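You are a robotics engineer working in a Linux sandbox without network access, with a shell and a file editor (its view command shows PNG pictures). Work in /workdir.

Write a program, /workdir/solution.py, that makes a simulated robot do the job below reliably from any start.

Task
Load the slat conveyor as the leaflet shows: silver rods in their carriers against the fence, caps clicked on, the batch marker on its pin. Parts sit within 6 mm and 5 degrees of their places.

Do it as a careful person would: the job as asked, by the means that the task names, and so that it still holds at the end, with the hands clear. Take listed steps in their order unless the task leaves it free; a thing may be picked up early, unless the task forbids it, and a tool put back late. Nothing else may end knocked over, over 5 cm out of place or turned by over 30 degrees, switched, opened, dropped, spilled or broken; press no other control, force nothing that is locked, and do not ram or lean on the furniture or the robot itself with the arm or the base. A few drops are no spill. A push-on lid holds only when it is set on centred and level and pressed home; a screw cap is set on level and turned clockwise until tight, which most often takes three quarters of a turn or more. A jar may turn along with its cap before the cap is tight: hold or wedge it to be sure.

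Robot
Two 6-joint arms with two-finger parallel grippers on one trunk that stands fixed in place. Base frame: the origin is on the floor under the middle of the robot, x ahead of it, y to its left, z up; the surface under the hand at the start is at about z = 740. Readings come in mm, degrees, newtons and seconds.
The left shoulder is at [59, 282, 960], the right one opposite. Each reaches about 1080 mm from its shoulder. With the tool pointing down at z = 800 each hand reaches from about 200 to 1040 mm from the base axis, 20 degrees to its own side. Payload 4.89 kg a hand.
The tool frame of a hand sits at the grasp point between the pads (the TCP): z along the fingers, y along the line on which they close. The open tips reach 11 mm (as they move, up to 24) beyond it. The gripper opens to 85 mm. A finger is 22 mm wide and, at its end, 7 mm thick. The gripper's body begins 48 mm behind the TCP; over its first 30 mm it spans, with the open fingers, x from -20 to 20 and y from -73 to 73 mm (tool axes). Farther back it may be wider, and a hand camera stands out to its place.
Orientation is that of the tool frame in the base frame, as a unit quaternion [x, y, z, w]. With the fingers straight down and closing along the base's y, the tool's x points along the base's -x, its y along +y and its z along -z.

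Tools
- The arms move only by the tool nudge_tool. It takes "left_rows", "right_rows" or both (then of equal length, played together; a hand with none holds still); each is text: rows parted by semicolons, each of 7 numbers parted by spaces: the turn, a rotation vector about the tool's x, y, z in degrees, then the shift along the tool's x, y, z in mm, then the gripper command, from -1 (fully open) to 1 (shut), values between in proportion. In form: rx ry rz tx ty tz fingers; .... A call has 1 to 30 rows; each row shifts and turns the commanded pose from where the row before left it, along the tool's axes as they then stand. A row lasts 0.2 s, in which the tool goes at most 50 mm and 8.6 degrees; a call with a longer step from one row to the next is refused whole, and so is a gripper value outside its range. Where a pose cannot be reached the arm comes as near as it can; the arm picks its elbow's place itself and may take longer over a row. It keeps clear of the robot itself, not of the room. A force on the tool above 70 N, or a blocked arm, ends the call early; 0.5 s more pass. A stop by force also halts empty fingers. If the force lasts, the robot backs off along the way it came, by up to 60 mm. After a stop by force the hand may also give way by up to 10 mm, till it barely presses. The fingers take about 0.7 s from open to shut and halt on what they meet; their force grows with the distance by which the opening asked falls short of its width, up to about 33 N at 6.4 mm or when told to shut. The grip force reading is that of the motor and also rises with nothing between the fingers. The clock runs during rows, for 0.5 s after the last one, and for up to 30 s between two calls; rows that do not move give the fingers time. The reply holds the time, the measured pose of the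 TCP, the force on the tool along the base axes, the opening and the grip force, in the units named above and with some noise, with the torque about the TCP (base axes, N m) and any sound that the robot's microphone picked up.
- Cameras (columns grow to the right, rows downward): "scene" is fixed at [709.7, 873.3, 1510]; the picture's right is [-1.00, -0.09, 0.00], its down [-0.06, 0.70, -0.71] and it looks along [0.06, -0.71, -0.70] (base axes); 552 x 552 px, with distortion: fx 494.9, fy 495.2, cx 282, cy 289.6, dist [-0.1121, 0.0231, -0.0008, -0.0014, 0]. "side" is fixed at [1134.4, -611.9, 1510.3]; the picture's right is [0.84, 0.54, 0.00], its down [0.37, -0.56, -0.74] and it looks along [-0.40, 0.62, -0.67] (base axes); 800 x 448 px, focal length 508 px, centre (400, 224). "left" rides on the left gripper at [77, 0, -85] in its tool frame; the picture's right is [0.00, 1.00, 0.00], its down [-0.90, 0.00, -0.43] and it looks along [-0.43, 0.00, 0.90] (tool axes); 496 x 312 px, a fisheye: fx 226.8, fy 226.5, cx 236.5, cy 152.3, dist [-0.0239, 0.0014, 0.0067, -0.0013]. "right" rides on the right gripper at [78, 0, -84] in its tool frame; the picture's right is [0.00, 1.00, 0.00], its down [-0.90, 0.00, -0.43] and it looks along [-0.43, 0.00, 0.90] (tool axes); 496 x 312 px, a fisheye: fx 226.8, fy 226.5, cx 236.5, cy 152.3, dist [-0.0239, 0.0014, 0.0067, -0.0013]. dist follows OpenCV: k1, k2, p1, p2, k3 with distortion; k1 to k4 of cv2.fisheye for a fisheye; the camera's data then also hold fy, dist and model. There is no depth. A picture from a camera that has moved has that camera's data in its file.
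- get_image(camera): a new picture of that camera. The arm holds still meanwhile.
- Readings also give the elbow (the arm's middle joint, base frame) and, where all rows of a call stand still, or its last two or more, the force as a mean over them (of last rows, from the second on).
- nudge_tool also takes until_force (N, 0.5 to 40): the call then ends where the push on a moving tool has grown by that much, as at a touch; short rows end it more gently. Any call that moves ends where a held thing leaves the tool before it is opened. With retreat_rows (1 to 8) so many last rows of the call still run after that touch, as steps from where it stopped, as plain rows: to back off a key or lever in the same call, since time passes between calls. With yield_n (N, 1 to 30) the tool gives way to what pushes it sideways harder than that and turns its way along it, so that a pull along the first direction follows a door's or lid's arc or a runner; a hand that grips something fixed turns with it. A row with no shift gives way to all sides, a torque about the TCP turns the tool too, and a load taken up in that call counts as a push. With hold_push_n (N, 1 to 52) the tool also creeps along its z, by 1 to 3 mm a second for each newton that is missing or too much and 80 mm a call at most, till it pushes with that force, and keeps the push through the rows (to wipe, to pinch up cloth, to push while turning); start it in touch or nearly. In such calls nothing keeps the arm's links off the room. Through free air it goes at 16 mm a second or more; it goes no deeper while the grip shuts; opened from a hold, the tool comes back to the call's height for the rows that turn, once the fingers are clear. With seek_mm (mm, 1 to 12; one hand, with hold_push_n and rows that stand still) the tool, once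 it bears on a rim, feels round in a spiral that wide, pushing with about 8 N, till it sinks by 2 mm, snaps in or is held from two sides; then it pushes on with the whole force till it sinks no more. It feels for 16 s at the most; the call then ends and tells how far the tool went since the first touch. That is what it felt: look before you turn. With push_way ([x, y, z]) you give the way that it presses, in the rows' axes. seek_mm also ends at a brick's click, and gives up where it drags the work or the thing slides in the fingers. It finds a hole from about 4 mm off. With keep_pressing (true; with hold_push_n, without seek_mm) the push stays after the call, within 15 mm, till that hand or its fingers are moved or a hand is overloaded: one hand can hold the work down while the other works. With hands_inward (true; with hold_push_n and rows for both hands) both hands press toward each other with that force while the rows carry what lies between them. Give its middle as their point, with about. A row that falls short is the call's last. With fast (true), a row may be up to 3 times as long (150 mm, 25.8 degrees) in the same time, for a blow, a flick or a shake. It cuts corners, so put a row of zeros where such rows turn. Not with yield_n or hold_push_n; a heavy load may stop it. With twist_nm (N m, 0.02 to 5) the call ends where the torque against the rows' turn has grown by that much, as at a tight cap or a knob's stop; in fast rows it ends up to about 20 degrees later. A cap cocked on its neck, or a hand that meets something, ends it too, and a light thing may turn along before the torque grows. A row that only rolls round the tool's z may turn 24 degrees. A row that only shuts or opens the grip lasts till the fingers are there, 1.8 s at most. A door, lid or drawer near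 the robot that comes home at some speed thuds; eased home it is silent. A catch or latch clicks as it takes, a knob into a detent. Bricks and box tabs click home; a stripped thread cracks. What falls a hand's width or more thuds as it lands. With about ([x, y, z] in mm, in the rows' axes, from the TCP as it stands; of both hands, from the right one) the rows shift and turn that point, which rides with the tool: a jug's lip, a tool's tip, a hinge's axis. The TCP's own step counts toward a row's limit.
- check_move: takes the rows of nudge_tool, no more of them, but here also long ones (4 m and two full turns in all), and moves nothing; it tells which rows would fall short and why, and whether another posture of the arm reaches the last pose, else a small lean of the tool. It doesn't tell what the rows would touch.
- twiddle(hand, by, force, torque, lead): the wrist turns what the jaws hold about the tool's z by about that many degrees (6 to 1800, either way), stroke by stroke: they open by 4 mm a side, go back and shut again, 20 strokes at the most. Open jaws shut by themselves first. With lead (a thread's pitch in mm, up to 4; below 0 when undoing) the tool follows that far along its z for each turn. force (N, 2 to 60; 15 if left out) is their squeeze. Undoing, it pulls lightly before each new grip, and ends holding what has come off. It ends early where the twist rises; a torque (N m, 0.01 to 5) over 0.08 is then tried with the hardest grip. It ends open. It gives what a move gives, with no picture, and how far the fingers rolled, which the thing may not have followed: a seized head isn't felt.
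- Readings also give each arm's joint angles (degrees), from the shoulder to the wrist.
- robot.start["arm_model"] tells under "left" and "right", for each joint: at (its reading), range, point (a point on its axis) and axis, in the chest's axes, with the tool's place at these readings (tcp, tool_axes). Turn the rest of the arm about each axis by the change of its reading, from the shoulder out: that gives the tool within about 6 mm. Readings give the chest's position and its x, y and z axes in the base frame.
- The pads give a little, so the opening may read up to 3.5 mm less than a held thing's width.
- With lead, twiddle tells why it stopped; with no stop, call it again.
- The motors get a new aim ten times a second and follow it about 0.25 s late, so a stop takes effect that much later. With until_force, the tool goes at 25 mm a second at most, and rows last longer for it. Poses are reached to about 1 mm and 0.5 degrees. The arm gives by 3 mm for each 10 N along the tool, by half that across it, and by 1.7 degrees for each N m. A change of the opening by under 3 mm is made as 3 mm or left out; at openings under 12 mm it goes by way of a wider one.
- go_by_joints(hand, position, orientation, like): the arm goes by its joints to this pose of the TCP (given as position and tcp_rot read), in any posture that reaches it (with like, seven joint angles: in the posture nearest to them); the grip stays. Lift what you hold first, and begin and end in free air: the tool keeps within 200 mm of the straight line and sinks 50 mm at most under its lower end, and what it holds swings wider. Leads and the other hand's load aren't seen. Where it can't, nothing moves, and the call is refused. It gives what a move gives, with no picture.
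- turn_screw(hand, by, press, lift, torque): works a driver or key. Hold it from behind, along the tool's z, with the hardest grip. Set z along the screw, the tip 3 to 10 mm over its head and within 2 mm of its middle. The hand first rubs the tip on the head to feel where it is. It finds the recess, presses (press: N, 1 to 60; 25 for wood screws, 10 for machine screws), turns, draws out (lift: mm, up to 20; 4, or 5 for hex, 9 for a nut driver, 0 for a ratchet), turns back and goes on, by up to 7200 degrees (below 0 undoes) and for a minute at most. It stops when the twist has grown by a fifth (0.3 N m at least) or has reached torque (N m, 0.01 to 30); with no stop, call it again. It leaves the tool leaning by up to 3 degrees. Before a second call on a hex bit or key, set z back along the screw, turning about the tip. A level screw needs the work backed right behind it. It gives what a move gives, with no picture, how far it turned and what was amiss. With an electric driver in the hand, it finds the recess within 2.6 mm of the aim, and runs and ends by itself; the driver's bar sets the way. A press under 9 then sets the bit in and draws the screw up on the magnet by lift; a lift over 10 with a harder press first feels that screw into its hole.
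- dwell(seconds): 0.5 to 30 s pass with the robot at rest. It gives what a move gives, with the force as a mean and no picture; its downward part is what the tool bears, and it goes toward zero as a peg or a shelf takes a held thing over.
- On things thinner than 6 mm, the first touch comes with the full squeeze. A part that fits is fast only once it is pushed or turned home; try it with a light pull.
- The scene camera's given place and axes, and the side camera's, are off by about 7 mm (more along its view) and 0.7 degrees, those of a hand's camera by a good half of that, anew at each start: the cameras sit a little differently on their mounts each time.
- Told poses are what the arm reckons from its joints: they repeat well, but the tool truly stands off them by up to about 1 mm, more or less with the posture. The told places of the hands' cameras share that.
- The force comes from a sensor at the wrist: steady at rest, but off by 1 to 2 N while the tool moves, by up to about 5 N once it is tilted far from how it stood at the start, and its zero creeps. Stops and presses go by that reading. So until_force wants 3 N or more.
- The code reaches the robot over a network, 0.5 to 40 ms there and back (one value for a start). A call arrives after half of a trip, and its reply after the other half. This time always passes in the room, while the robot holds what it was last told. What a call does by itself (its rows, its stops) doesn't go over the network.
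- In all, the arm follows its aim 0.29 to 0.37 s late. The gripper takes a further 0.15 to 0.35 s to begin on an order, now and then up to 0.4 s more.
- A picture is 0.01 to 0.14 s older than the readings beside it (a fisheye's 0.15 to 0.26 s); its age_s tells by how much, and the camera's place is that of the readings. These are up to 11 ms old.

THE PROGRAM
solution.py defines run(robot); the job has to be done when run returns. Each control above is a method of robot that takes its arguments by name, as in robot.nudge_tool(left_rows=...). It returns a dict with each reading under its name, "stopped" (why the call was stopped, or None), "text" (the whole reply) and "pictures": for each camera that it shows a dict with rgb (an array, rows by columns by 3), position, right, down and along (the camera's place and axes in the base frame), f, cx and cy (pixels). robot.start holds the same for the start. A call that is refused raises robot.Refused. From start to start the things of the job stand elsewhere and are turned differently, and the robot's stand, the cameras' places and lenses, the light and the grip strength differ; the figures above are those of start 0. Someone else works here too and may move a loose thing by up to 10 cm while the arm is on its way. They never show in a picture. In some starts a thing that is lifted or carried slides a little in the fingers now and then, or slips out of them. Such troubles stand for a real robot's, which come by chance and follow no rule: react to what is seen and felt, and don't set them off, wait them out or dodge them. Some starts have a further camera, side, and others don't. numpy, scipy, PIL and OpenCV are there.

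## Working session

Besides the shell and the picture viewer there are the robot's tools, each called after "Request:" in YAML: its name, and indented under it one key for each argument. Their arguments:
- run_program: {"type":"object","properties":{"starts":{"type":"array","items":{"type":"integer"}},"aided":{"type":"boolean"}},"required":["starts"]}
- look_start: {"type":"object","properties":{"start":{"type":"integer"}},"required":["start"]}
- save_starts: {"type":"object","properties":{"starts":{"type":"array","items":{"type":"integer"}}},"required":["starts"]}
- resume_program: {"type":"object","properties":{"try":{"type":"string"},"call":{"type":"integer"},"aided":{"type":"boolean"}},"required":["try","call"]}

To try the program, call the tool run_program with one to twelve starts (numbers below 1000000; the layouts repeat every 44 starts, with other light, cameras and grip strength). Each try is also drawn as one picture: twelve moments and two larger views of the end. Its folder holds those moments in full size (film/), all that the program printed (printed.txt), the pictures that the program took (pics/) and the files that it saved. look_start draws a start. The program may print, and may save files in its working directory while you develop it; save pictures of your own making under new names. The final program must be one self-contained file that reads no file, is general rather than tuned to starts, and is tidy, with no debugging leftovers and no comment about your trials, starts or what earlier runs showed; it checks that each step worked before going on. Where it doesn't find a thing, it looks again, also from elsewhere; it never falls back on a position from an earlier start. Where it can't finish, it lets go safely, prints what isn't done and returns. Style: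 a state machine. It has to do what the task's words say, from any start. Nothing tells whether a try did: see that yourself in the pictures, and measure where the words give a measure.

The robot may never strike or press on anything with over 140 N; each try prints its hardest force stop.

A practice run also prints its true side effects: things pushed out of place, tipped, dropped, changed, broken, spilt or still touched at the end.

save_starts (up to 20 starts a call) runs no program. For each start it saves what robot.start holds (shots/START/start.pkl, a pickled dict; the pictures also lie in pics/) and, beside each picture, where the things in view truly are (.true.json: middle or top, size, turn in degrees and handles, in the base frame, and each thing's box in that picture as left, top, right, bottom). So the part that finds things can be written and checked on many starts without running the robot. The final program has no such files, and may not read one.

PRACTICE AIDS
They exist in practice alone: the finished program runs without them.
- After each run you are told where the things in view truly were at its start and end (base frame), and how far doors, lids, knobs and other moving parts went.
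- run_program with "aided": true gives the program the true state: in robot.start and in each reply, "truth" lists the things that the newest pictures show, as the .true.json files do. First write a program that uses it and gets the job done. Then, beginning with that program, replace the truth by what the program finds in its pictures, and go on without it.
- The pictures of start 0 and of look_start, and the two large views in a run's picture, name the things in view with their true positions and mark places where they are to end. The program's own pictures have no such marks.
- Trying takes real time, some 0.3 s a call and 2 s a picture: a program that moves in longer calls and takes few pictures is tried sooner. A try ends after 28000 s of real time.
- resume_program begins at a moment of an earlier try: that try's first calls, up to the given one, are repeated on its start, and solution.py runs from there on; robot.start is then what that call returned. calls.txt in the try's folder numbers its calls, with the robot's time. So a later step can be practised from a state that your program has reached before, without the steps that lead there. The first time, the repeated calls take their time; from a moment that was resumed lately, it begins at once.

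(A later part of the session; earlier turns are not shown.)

View /workdir/w/m1.png

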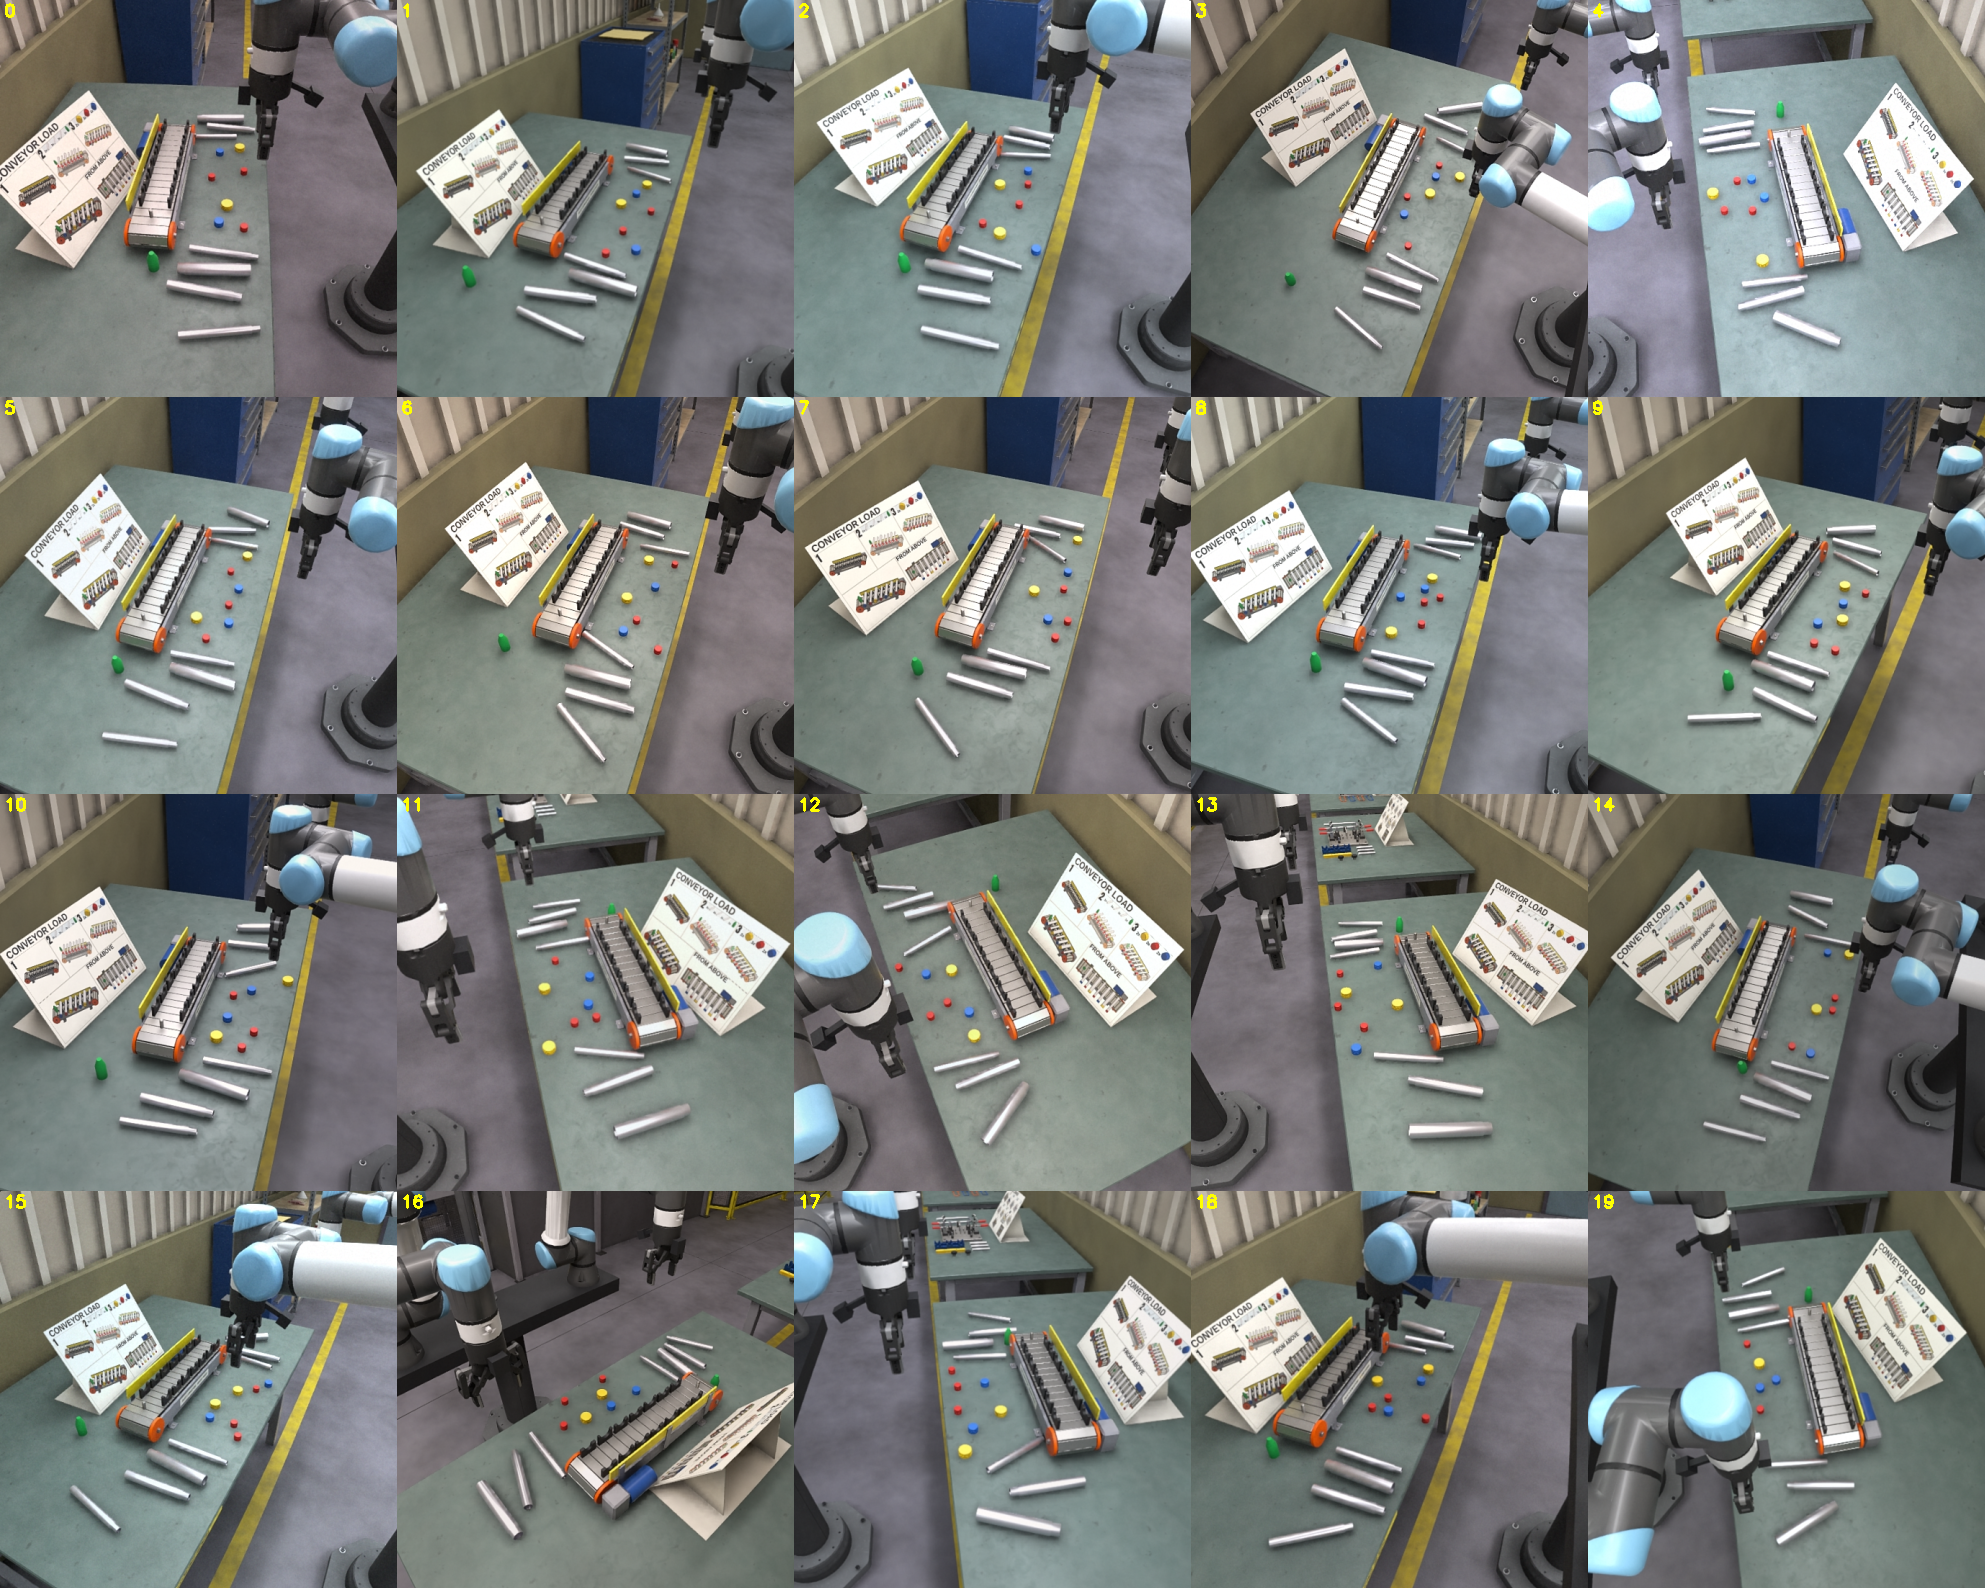

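View /workdir/w/m2.png

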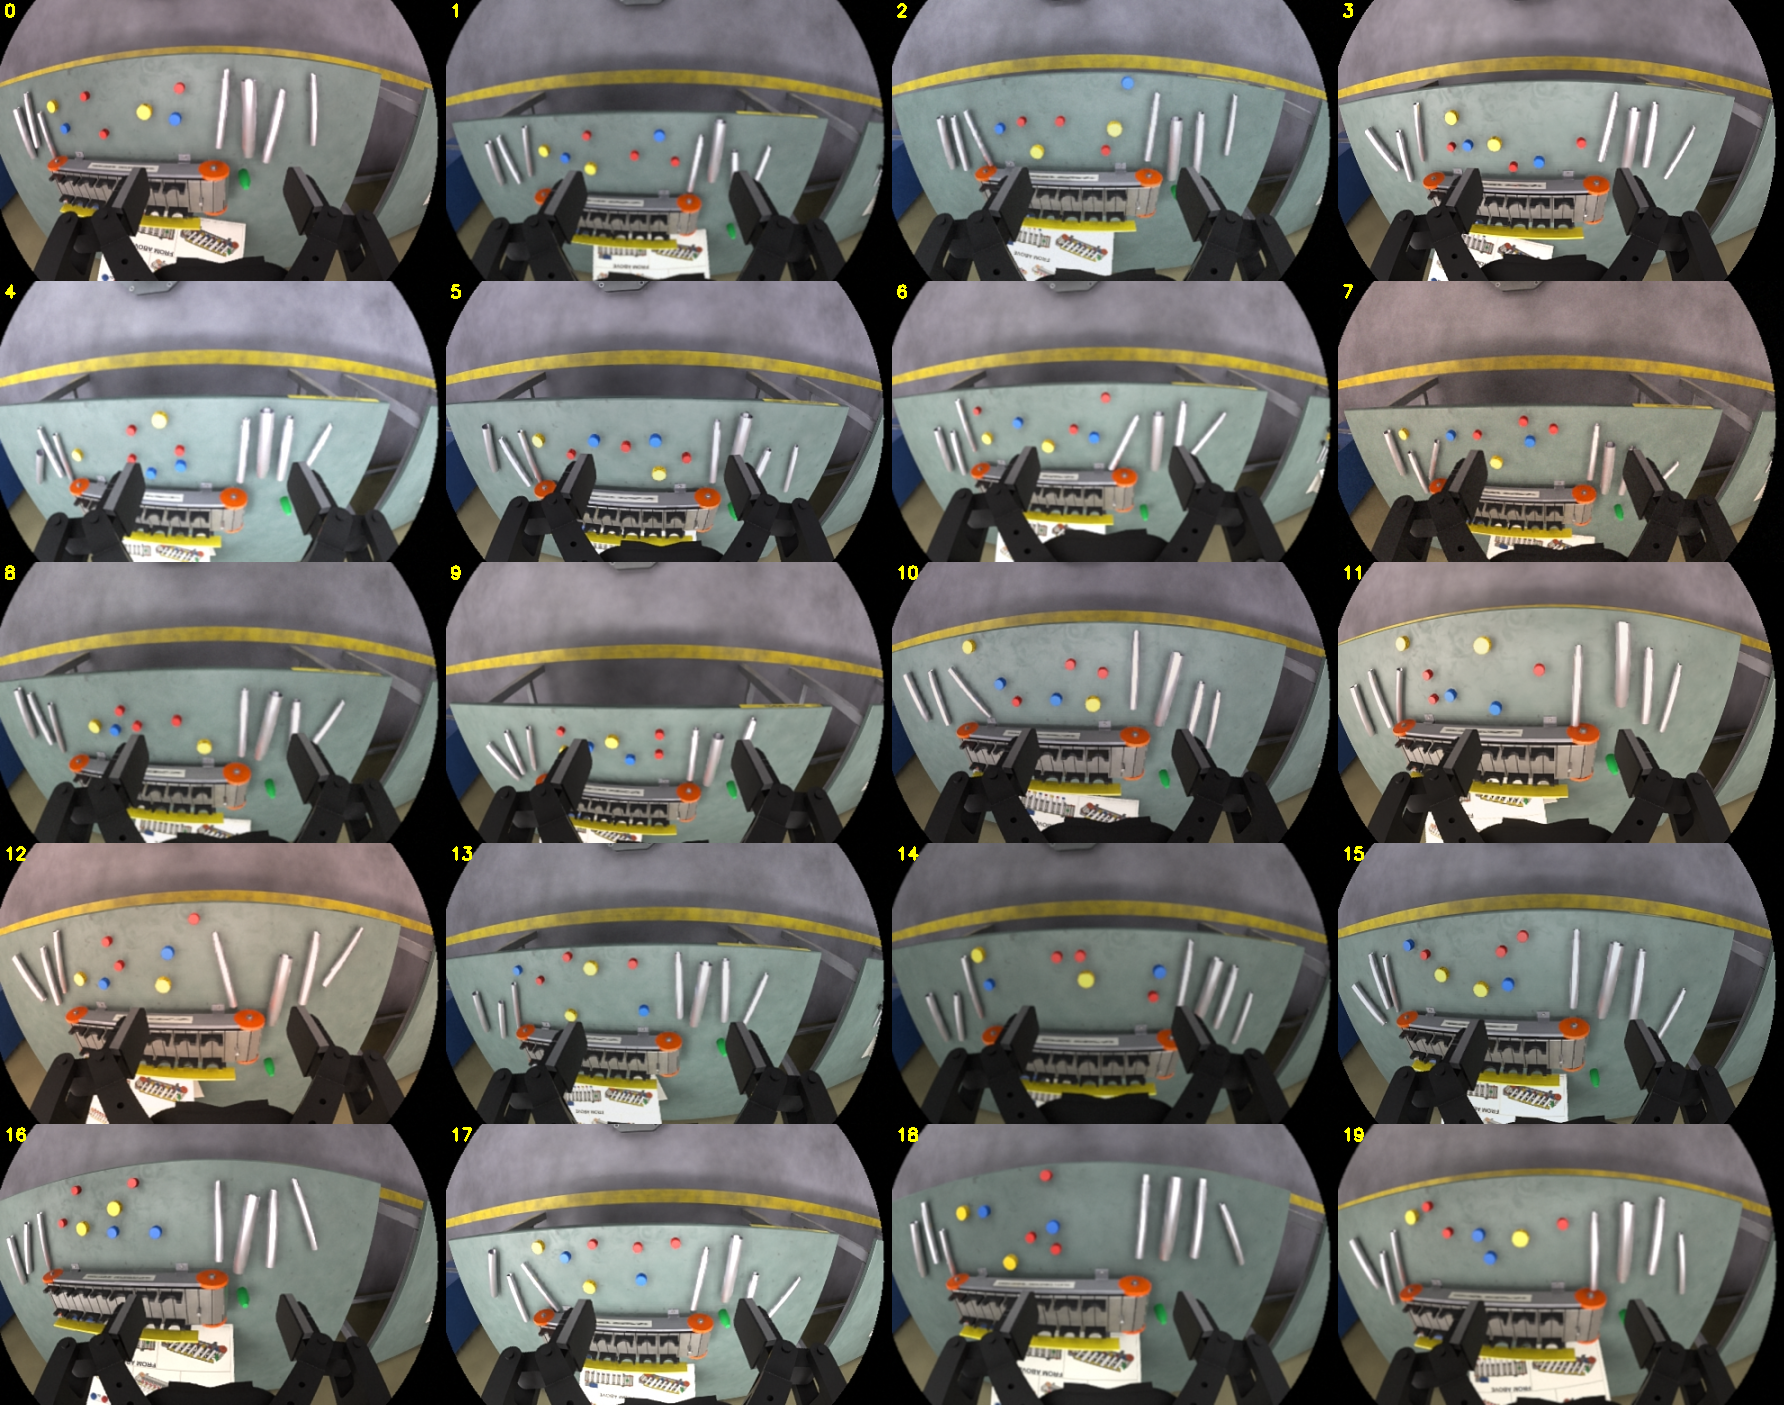

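```bash
cd /workdir && head -c 9000 runs/005_start0/printed.txt; echo; head -c 3500 runs/006_start0/printed.txt
```

```text
go right [ 500. -450. 1100.] err [-0.3  0.5 -0.4] [ 0.   -0.23  0.  ] None [-0.3, -0.1, 0.1] [0.02, -0.05, 0.0] 85.3 t 1.5 {}
go left [690.  50. 800.] err [-0.2  0.7 -0.4] [ 0.   -0.11  0.  ] None [-0.2, -0.1, 0.0] [0.02, -0.01, 0.0] 85.3 t 4.4 {}
go left [690.  50. 800.] err [-0.2  0.8 -0.3] [ 0.   -0.11  0.  ] None [0.0, -0.1, 0.1] [0.02, 0.03, 0.0] 85.3 t 5.5 {}
go left [690.  50. 800.] err [-0.2  0.8 -0.3] [ 0.   -0.11  0.  ] None [-0.1, 0.1, 0.1] [0.0, 0.02, -0.01] 85.3 t 6.7 {}
go left [690.5  50.  800. ] err [ 0.   0.7 -0.1] [ 0.   -0.11  0.  ] None [0.2, -0.4, 0.4] [0.06, 0.04, 0.0] 85.3 t 7.8 {}
go left [691.  50. 800.] err [-0.5  0.7 -0.1] [ 0.   -0.11  0.  ] None [0.3, -0.1, 0.3] [0.03, 0.05, 0.0] 85.3 t 8.9 {}
go left [691.   50.5 800. ] err [-0.5  0.2 -0.1] [ 0.   -0.11  0.  ] None [0.1, -0.3, 0.1] [0.06, 0.02, 0.0] 85.3 t 10.0 {}
go left [691.  51. 800.] err [-0.3  0.7 -0.3] [ 0.   -0.11  0.  ] None [0.0, 0.1, 0.0] [0.0, -0.01, -0.02] 85.3 t 11.1 {}
go left [691.   51.  800.5] err [-0.4  0.7 -0.8] [ 0.   -0.11  0.  ] None [-0.1, -0.1, 0.2] [0.01, -0.02, -0.03] 85.3 t 12.2 {}
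go left [691.  51. 800.] err [-0.4  0.7 -0.3] [ 0.   -0.11  0.  ] None [0.1, -0.2, 0.2] [0.04, 0.01, -0.02] 85.3 t 13.3 {}
go left [691.   51.  799.5] err [-0.4  0.7  0.2] [ 0.   -0.11  0.  ] None [0.0, -0.2, 0.3] [0.03, 0.0, -0.02] 85.3 t 14.4 {}
grip 85 85.3 0.1 [0.1, -0.1, 0.1] 15.3 {}
go left [690.  50. 772.] err [0.2 0.3 0. ] [ 0.   -0.11  0.  ] None [0.0, -0.4, 0.1] [0.06, 0.0, 0.02] 85.3 t 16.2 {}
go left [690.  50. 742.] err [0.2 0.3 9.8] [ 0.   -0.11  0.  ] stopped in row 9 (left hand): the force on the tool changed by as much as was asked; the commanded pose now lies on the row's line, as far along as the tool got [0.1, -0.4, 1.2] [0.08, -0.01, 0.01] 85.3 t 18.6 {'stopped in row 9 (left hand)': "the force on the tool changed by as much as was asked; the commanded pose now lies on the row's line, as far along as the tool got"}
touch 85 [690.2, 50.3, 751.8]
go left [690.  50. 790.] err [-0.2  0.5 -0.2] [ 0.   -0.11  0.  ] None [-0.1, -0.1, -0.3] [0.02, -0.02, -0.03] 85.3 t 19.5 {}
grip 45 45.2 0.0 [-0.1, -0.4, -0.2] 21.0 {}
go left [690.  50. 772.] err [0.  0.2 0.4] [ 0.   -0.11  0.  ] None [-0.1, -0.3, 0.0] [0.06, -0.01, 0.0] 45.2 t 21.9 {}
go left [690.  50. 742.] err [ 0.2  0.2 20.9] [ 0.   -0.11  0.  ] stopped in row 5 (left hand): the force on the tool changed by as much as was asked; the commanded pose now lies on the row's line, as far along as the tool got [-0.3, -0.9, 1.3] [0.13, 0.03, 0.01] 45.2 t 23.6 {'stopped in row 5 (left hand)': "the force on the tool changed by as much as was asked; the commanded pose now lies on the row's line, as far along as the tool got"}
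touch 45 [690.2, 50.2, 762.9]
go left [690.  50. 790.] err [-0.5  0.1  0. ] [-0.11  0.11  0.  ] None [-0.1, -0.4, -0.1] [0.06, -0.02, -0.04] 45.2 t 24.5 {}
grip 28 28.4 0.0 [0.2, -0.5, 0.1] 25.8 {}
go left [690.  50. 772.] err [-0.6 -0.1  0.2] [-0.11  0.11  0.  ] None [-0.2, -0.6, 0.3] [0.09, -0.02, -0.01] 28.4 t 26.7 {}
go left [690.  50. 742.] err [-0.9 -0.4 22.6] [-0.11  0.11  0.  ] stopped in row 5 (left hand): the force on the tool changed by as much as was asked; the commanded pose now lies on the row's line, as far along as the tool got [0.1, -0.3, 1.3] [0.09, 0.01, 0.0] 28.4 t 28.2 {'stopped in row 5 (left hand)': "the force on the tool changed by as much as was asked; the commanded pose now lies on the row's line, as far along as the tool got"}
touch 28 [689.1, 49.6, 764.6]
go left [690.  50. 790.] err [-0.2  0.  -0.4] [-0.11  0.11  0.  ] None [-0.3, -0.9, -0.1] [0.12, -0.05, -0.01] 28.4 t 29.1 {}
time: 28.2
left_position: [689.1, 49.6, 764.6]
left_tcp_rot: [0.0, 1.0, -0.001, -0.001]
left_force: [0.1, -0.3, 1.3]
left_ft_torque: [0.09, 0.01, 0.0]
left_width: 28.4
left_gripper_force: 0.9
left_joint angles: [19.9, 47.0, 0.0, 81.4, 128.3, 89.9, 19.9]
left_elbow: [349.9, 308.0, 1250.1]
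right_position: [500.1, -449.3, 1099.6]
right_tcp_rot: [0.0, 1.0, -0.001, 0.0]
right_force: [0.0, -0.4, 0.4]
right_ft_torque: [0.05, 0.0, 0.0]
right_width: 85.3
right_gripper_force: 0.2
right_joint angles: [-21.4, -9.5, 0.0, 105.0, 95.6, 90.1, -21.5]
right_elbow: [-2.9, -388.1, 1379.0]
left joints allow a turn about the tool's z of: [190.0, -150.0]
chest position: [0.0, -0.1, 960.1]
chest axes: [[1.0, 0.0, 0.0], [0.0, 1.0, 0.0], [0.0, 0.0, 1.0]]
stopped in row 5 (left hand): the force on the tool changed by as much as was asked; the commanded pose now lies on the row's line, as far along as the tool got
go left [724.  301.2 858.4] err [0.2 0.6 0.6] [ 0.19 -0.08  0.05] None [-0.7, -1.3, 0.0] [0.18, -0.11, 0.04] 28.4 t 31.1 {}
grip 42 42.4 0.0 [-0.3, -0.7, 0.4] 32.5 {}
go left [724.  301.2 768.4] err [-0.2 -0.   0.6] [ 0.07 -0.08  0.04] None [-0.3, -0.7, 1.0] [0.13, 0.02, 0.02] 42.4 t 34.6 {}
grip 0 20.0 32.6 [0.0, -0.5, 1.0] 36.1 {}
go left [724.  301.2 898.4] err [ 0.4 -0.   0.3] [ 0.07 -0.08  0.04] None [-0.1, -0.2, -0.2] [0.04, -0.01, -0.03] 20.0 t 37.8 {}
go left [881.8 137.7 894.9] err [-0.2 -0.3 -0.6] [ 0.24  0.18 -0.08] None [-0.6, -0.4, -0.1] [0.06, -0.06, 0.0] 20.0 t 40.2 {}
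go left [881.8 137.7 867.9] err [ 0.1  0.4 -0.4] [ 0.24  0.18 -0.08] None [-0.6, -0.8, 0.3] [0.11, -0.07, 0.03] 20.0 t 41.4 {}
go left [881.8 137.7 855.9] err [0.6 0.2 4.5] [ 0.24  0.07 -0.08] stopped in row 6 (left hand): the force on the tool changed by as much as was asked; the commanded pose now lies on the row's line, as far along as the tool got [-0.6, -0.4, 1.8] [0.06, -0.08, 0.04] 20.0 t 43.3 {'stopped in row 6 (left hand)': "the force on the tool changed by as much as was asked; the commanded pose now lies on the row's line, as far along as the tool got"}
z [0.61756186 0.2        0.5474093 ]
go left [882.4 137.9 861.4] err [-0.1  0.1 -0.1] [ 0.24  0.18 -0.08] None [-0.3, -0.5, 0.2] [0.07, -0.01, 0.04] 20.0 t 44.6 {}
go left [892.4 137.9 861.4] err [-7.3  0.1  0.1] [ 0.24  0.18 -0.08] stopped in row 4 (left hand): the force on the tool changed by as much as was asked; the commanded pose now lies on the row's line, as far along as the tool got [-1.5, -0.5, 0.3] [0.05, -0.03, 0.01] 20.0 t 45.9 {'stopped in row 4 (left hand)': "the force on the tool changed by as much as was asked; the commanded pose now lies on the row's line, as far along as the tool got"}
x [3.31756186 0.3        1.6474093 ]
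go left [885.1 138.  861.5] err [-0.2  0.  -0.2] [-0.26 -0.17  0.2 ] None [-0.4, -0.9, 0.7] [0.09, 0.01, 0.01] 20.0 t 47.2 {}
grip 36 36.0 0.0 [-0.1, -0.8, 1.1] 48.5 {}
go left [881.8 137.7 929.9] err [-0.4  0.2 -0.4] [-0.26 -0.17  0.2 ] None [-0.1, -0.4, 0.1] [0.07, 0.01, -0.01] 36.0 t 50.1 {}
{'name': 'thin silver rod', 'centre': [876.0, 137.0, 841.0], 'size': [20.0, 20.0, 180.0], 'yaw': -90.0, 'tilt': 90, 'foot_top_z': [831.0, 851.0]}
go left [671.  209.  878.3] err [ 0.  -0.6 -0.5] [-0.27 -0.44  0.4 ] None [0.8, -0.6, -0.6] [0.09, 0.13, -0.03] 36.0 t 52.0 {}
grip 45 44.8 0.0 [0.7, -0.2, -0.6] 53.3 {}
go left [671.  209.  808.3] err [-0.4 -0.5 -1.4] [-0.27  0.15  0.4 ] None [0.6, -0.3, 0.0] [0.02, 0.07, -0.02] 44.8 t 54.8 {}
go left [671.  209.  768.3] err [-0.1 -1.6 -1.5] [-0.27  0.15  0.4 ] None [0.3, -0.6, 0.1] [0.07, 0.01, -0.02] 44.8 t 56.6 {}
grip 0 22.0 33.0 [0.5, 0.0, 1.4] 58.6 {}
off [-0.42295478  1.63594711 19.57766039]
go left [671.  209.  868.3] err [-0.6 -0.7 -1.8] [-0.27  0.15  0.4 ] None [0.6, -0.9, -0.4] [0.14, 0.1, -0.08] 22.0 t 60.3 {}
go left [719.4 136.1 848.4] err [-0.2 -0.8 -1.1] [-0.32  0.17  0.06] None [-0.8, -1.2, 1.6] [0.08, 0.15, 0.2] 22.0 t 63.9 {}
{'name': 'red rod cap', 'centre': [736.0, 135.0, 839.0], 'size': [22.0, 22.0, 18.0], 'yaw': -92.0, 'tilt': 90, 'foot_top_z': [827.0, 852.0]}
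go left [754.4 136.1 848.4] err [-0.4 -0.9 -1. ] [-0.41  0.17 -0.  ] None [-0.8, -1.5, 1.7] [0.11, 0.13, 0.24] 22.0 t 65.9 {}
{'name': 'red rod cap', 'centre': [771.0, 135.0, 839.0], 'size': [22.0, 22.0, 18.0], 'yaw': -92.0, 'tilt': 90, 'foot_top_z': [827.0, 852.0]}
go left [759.4 136.1 848.4] err [-0.3 -0.6 -1. ] [-0.41  0.17 -0.  ] None [-1.2, -1.6, 1.2] [0.12, 0.04, 0.25] 22.0 t 67.2 {}
{'name': 'red rod cap', 'centre': [776.0, 135.0, 839.0], 'size': [22.0, 22.0, 18.0], 'yaw': -92.0, 'tilt': 90, 'foot_top_z': [827.0, 852.0]} {'name': 'thin silver rod', 'centre': [876.0, 137.0, 841.0], 'size': [20.0, 20.0, 180.0], 'yaw': -90.0, 'tilt': 90, 'foot_top_z': [831.0, 851.0]}
go left [761.4 136.1 848.4] err [-1.4 -0.4 -0.9] [-0.32  0.17  0.06] None [-4.4, -1.3, 1.6] [0.11, 0.08, 0.25] 22.0 t 68.6 {}
go left [763.4 136.1 848.4] err [-3.5 -1.4 -0.8] [-0.29  0.17  0.22] None [-9.1, -0.6, 2.1] [0.09, 0.16, 0.28] 22.0 t 69.9 {}
go left [765.4 136.1 848.4] err [-5.4 -1.3 -0.9] [-0.19  0.02  0.29] None [-14.5, -0.1, 1.5] [0.07, 0.22, 0.28] 22.0 t 71.2 {}
{'name': 'red rod cap', 'centre': [777.0, 135.0, 839.0], 'size': [22.0, 22.0, 18.0], 'yaw': -92.0, 'tilt': 90, 'foot_top_z': [827.0, 852.0]} {'name': 'thin silver rod', 'centre': [876.0, 137.0, 841.0], 'size': [20.0, 20.0, 180.0], 'yaw': -90.0, 'tilt': 90
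go left [755.4 137.7 849.4] err [-0.3 -0.9 -0.9] [-0.32  0.17  0.06] None [-0.9, -1.2, 1.5] [0.1, 0.11, 0.2] 22.0 t 65.8 {}
go left [755.6 138.4 850.2] err [-0.6 -0.6 -0.8] [-0.32  0.17  0.06] None [-0.9, -1.5, 1.2] [0.13, 0.06, 0.24] 22.0 t 66.9 {}
{'name': 'red rod cap', 'centre': [772.0, 138.0, 841.0], 'size': [22.0, 22.0, 18.0], 'yaw': -92.0, 'tilt': 90, 'foot_top_z': [829.0, 854.0]}
go left [757.6 138.4 850.2] err [-0.6 -0.4 -0.9] [-0.32  0.17  0.06] None [-0.8, -1.3, 1.3] [0.1, 0.09, 0.21] 22.0 t 68.2 {}
go left [759.6 138.4 850.2] err [-0.5 -1.2 -0.7] [-0.32  0.17  0.06] None [-0.9, -1.6, 1.0] [0.1, 0.05, 0.24] 22.0 t 69.5 {}
go left [761.6 138.4 850.2] err [-0.6 -1.  -0.8] [-0.32  0.17  0.06] None [-1.2, -1.2, 1.4] [0.09, 0.07, 0.22] 22.0 t 70.8 {}
go left [763.6 138.4 850.2] err [-0.5 -0.8 -0.7] [-0.32  0.17  0.06] None [-0.7, -1.4, 1.1] [0.1, 0.08, 0.24] 22.0 t 72.2 {}
{'name': 'red rod cap', 'centre': [780.0, 137.0, 841.0], 'size': [22.0, 22.0, 18.0], 'yaw': -92.0, 'tilt': 90, 'foot_top_z': [829.0, 854.0]} {'name': 'thin silver rod', 'centre': [876.0, 137.0, 841.0], 'size': [20.0, 20.0, 180.0], 'yaw': -90.0, 'tilt': 90, 'foot_top_z': [831.0, 851.0]}
go left [765.6 138.4 850.2] err [-0.7 -0.6 -1. ] [-0.32  0.17  0.06] None [-1.1, -1.4, 1.1] [0.1, 0.05, 0.22] 22.0 t 73.5 {}
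go left [767.6 138.4 850.2] err [-0.8 -0.4 -0.9] [-0.32  0.17  0.06] None [-1.1, -1.8, 1.4] [0.13, 0.08, 0.28] 22.0 t 74.8 {}
go left [769.6 138.4 850.2] err [-0.5 -1.3 -1.1] [-0.32  0.17  0.06] None [-0.7, -1.2, 1.6] [0.1, 0.14, 0.19] 22.0 t 76.1 {}
go left [771.6 138.4 850.2] err [-0.4 -1.  -1.1] [-0.32  0.17  0.06] None [-0.9, -1.5, 1.3] [0.11, 0.09, 0.23] 22.0 t 77.4 {}
{'name': 'red rod cap', 'centre': [788.0, 137.0, 841.0], 'size': [22.0, 22.0, 18.0], 'yaw': -92.0, 'tilt': 90, 'foot_top_z': [828.0, 854.0]} {'name': 'thin silver rod', 'centre': [876.0, 137.0, 841.0], 'size': [20.0, 20.0, 180.0], 'yaw': -90.0, 'tilt': 90, 'foot_top_z': [831.0, 851.0]}
go left [773.6 138.4 850.2] err [-0.6 -0.8 -1.1] [-0.32  0.17  0.06] None [-0.9, -1.5, 1.5] [0.1, 0.11, 0.26] 22.0 t 78.8 {}
go left [775.6 138.4 850.2] err [-0.8 -0.8 -0.8] [-0.32  0.17  0.06] None [-2.6, -0.9, 1.1] [0.08, 0.07, 0.18] 22.0 t 80.1 {}
go left [777.6 138.4 850.2] err [-2.6 -0.9 -1. ] [-0.32  0.17  0.06] None [-9.1, -1.0, 2.2] [0.1, 0.09, 0.2] 22.0 t 81.4 {}
go left [779.6 138.4 850.2] err [-4.4 -1.1 -1. ] [-0.25  0.43 -0.03] None [-14.9, -0.9, 1.4] [0.09, 0.16, 0.21] 22.0 t 82.7 {}
{'name': 'red rod cap', 'centre': [792.0, 137.0, 841.0], 'size': [22.0, 22.0, 18.0], 'yaw': -90.0, 'tilt': 90, 'foot_top_z': [828.0, 853.0]} {'name': 'thin silver rod', 'centre': [876.0, 137.0, 841.0], 'size': [20.0, 20.0, 180.0], 'yaw': -90.0, 'tilt': 90, 'foot_top_z': [831.0, 851.0]}
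go left [781.6 138.4 850.2] err [-5.7 -0.9 -1.1] [-0.32  0.27  0.06] None [-17.5, -1.0, 2.8] [0.12, 0.19, 0.31] 22.0 t 84.1 {'heard': 'snap'}
go left [783.6 138.4 850.2] err [-7.6 -1.1 -1.2] [-0.32  0.27  0.06] None [-23.4, -0.8, 3.1] [0.12, 0.19, 0.3] 22.0 t 85.4 {}
go left [785.6 138.4 850.2] err [-9.2 -1.4 -1.2] [-0.25  0.43 -0.03] None [-27.8, -0.8, 3.4] [0.12, 0.29, 0.3] 22.0 t 86.7 {}
go left [776.4 138.4 850.2] err [-0.4 -0.4 -1.7] [-0.35  0.17 -0.1 ] None [-1.2, -1.7, 1.8] [0.09, 0.12, 0.19] 22.0 t 87.6 {}
grip 40 40.0 0.0 [-0.8, -1.1, 1.5] 89.3 {}
go left [734.4 137.7 849.4] err [ 0.3 -0.9 -1.5] [-0.42  0.17  0.41] None [-0.5, -1.5, 1.3] [0.14, 0.11, 0.23] 40.0 t 90.6 {}
{'name': 'red rod cap', 'centre': [793.0, 137.0, 841.0
```

```bash
cd /workdir/w && cat > t8.py <<'E'
import json,numpy as np,glob
np.set_printoptions(precision=0,suppress=True,linewidth=200)
cv=np.load('conv.npy')
for i in range(20):
    T={}
    for f in glob.glob(f'../shots/{i}/pics/*.true.json'):
        for x in json.load(open(f))['things']: T[(x['name'],str(x.get('centre',x.get('top'))))]=x
    T=list(T.values())
    o=np.array([cv[i][0],cv[i][1],740])
    rods=[x for x in T if 'silver' in x['name']];caps=[x for x in T if 'cap' in x['name']]
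    def pts(x):
        a=np.radians(x['yaw']-90);return np.array(x['centre'])[:2]-o[:2]+np.linspace(-90,90,37)[:,None]*[np.cos(a),np.sin(a)]
    g=min(np.linalg.norm(pts(a)[:,None]-pts(b)[None],axis=-1).min()-a['size'][0]/2-b['size'][0]/2 for a in rods for b in rods if a is not b)
    gc=min(np.linalg.norm(np.array(a['centre'])-b['centre'])-a['size'][0]/2-b['size'][0]/2 for a in caps for b in caps if a is not b)
    grc=min(np.linalg.norm(pts(a)-(np.array(b['centre'])-o)[:2],axis=-1).min()-a['size'][0]/2-b['size'][0]/2 for a in rods for b in caps)
    oth=[(x['name'],np.array(x['centre'])-o,x['yaw']) for x in T if x not in rods and x not in caps]
    print(i,cv[i],'gap rods %.0f caps %.0f rod-cap %.0f'%(g,gc,grc),oth)
E
python t8.py
```

```text
0 [906.  52.   0.] gap rods 19 caps 43 rod-cap 42 [('batch marker', array([-17., 308.,  31.]), -72.0)]
1 [951. -50.   0.] gap rods 18 caps 42 rod-cap 36 [('batch marker', array([121., 409.,  31.]), 174.0)]
2 [899.  96.  -0.] gap rods 29 caps 36 rod-cap 51 [('batch marker', array([ 26., 337.,  31.]), 152.0)]
3 [897.   0.   0.] gap rods 17 caps 28 rod-cap 39 [('batch marker', array([135., 439.,  31.]), 18.0)]
4 [885. 136.   0.] gap rods 18 caps 23 rod-cap 42 [('batch marker', array([ 30., 411.,  31.]), -8.0)]
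5 [910. 102.   0.] gap rods 20 caps 47 rod-cap 29 [('batch marker', array([ 27., 332.,  31.]), -43.0)]
6 [897.  -4.   0.] gap rods 18 caps 34 rod-cap 44 [('batch marker', array([141., 320.,  31.]), -18.0)]
7 [957.  52.  -0.] gap rods 16 caps 35 rod-cap 36 [('batch marker', array([ 66., 372.,  31.]), 0.0)]
8 [964.   4.   0.] gap rods 19 caps 33 rod-cap 67 [('batch marker', array([ 25., 338.,  31.]), -75.0)]
9 [1013.    2.    0.] gap rods 29 caps 43 rod-cap 69 [('batch marker', array([-46., 374.,  31.]), -50.0)]
10 [841. -50.  -0.] gap rods 34 caps 38 rod-cap 49 [('batch marker', array([134., 343.,  31.]), 19.0)]
11 [893. 112.   0.] gap rods 21 caps 29 rod-cap 42 [('batch marker', array([ 70., 311.,  31.]), -30.0)]
12 [895. 102.   0.] gap rods 23 caps 42 rod-cap 30 [('batch marker', array([152., 315.,  31.]), -9.0)]
13 [899. -56.   0.] gap rods 16 caps 41 rod-cap 31 [('batch marker', array([ -4., 404.,  31.]), -25.0)]
14 [871. 104.   0.] gap rods 33 caps 26 rod-cap 24 [('batch marker', array([-54., 286.,  31.]), -134.0)]
15 [908.   4.  -0.] gap rods 20 caps 33 rod-cap 82 [('batch marker', array([158., 310.,  31.]), -133.0)]
16 [861.  -2.   0.] gap rods 19 caps 28 rod-cap 74 [('batch marker', array([  2., 312.,  31.]), -77.0)]
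17 [895.  -8.  -0.] gap rods 46 caps 55 rod-cap 54 [('batch marker', array([-44., 315.,  31.]), 69.0)]
18 [856.  52.   0.] gap rods 31 caps 26 rod-cap 72 [('batch marker', array([ 42., 309.,  31.]), -152.0)]
19 [858.   4.   0.] gap rods 24 caps 27 rod-cap 43 [('batch marker', array([ 26., 338.,  31.]), -137.0)]
```

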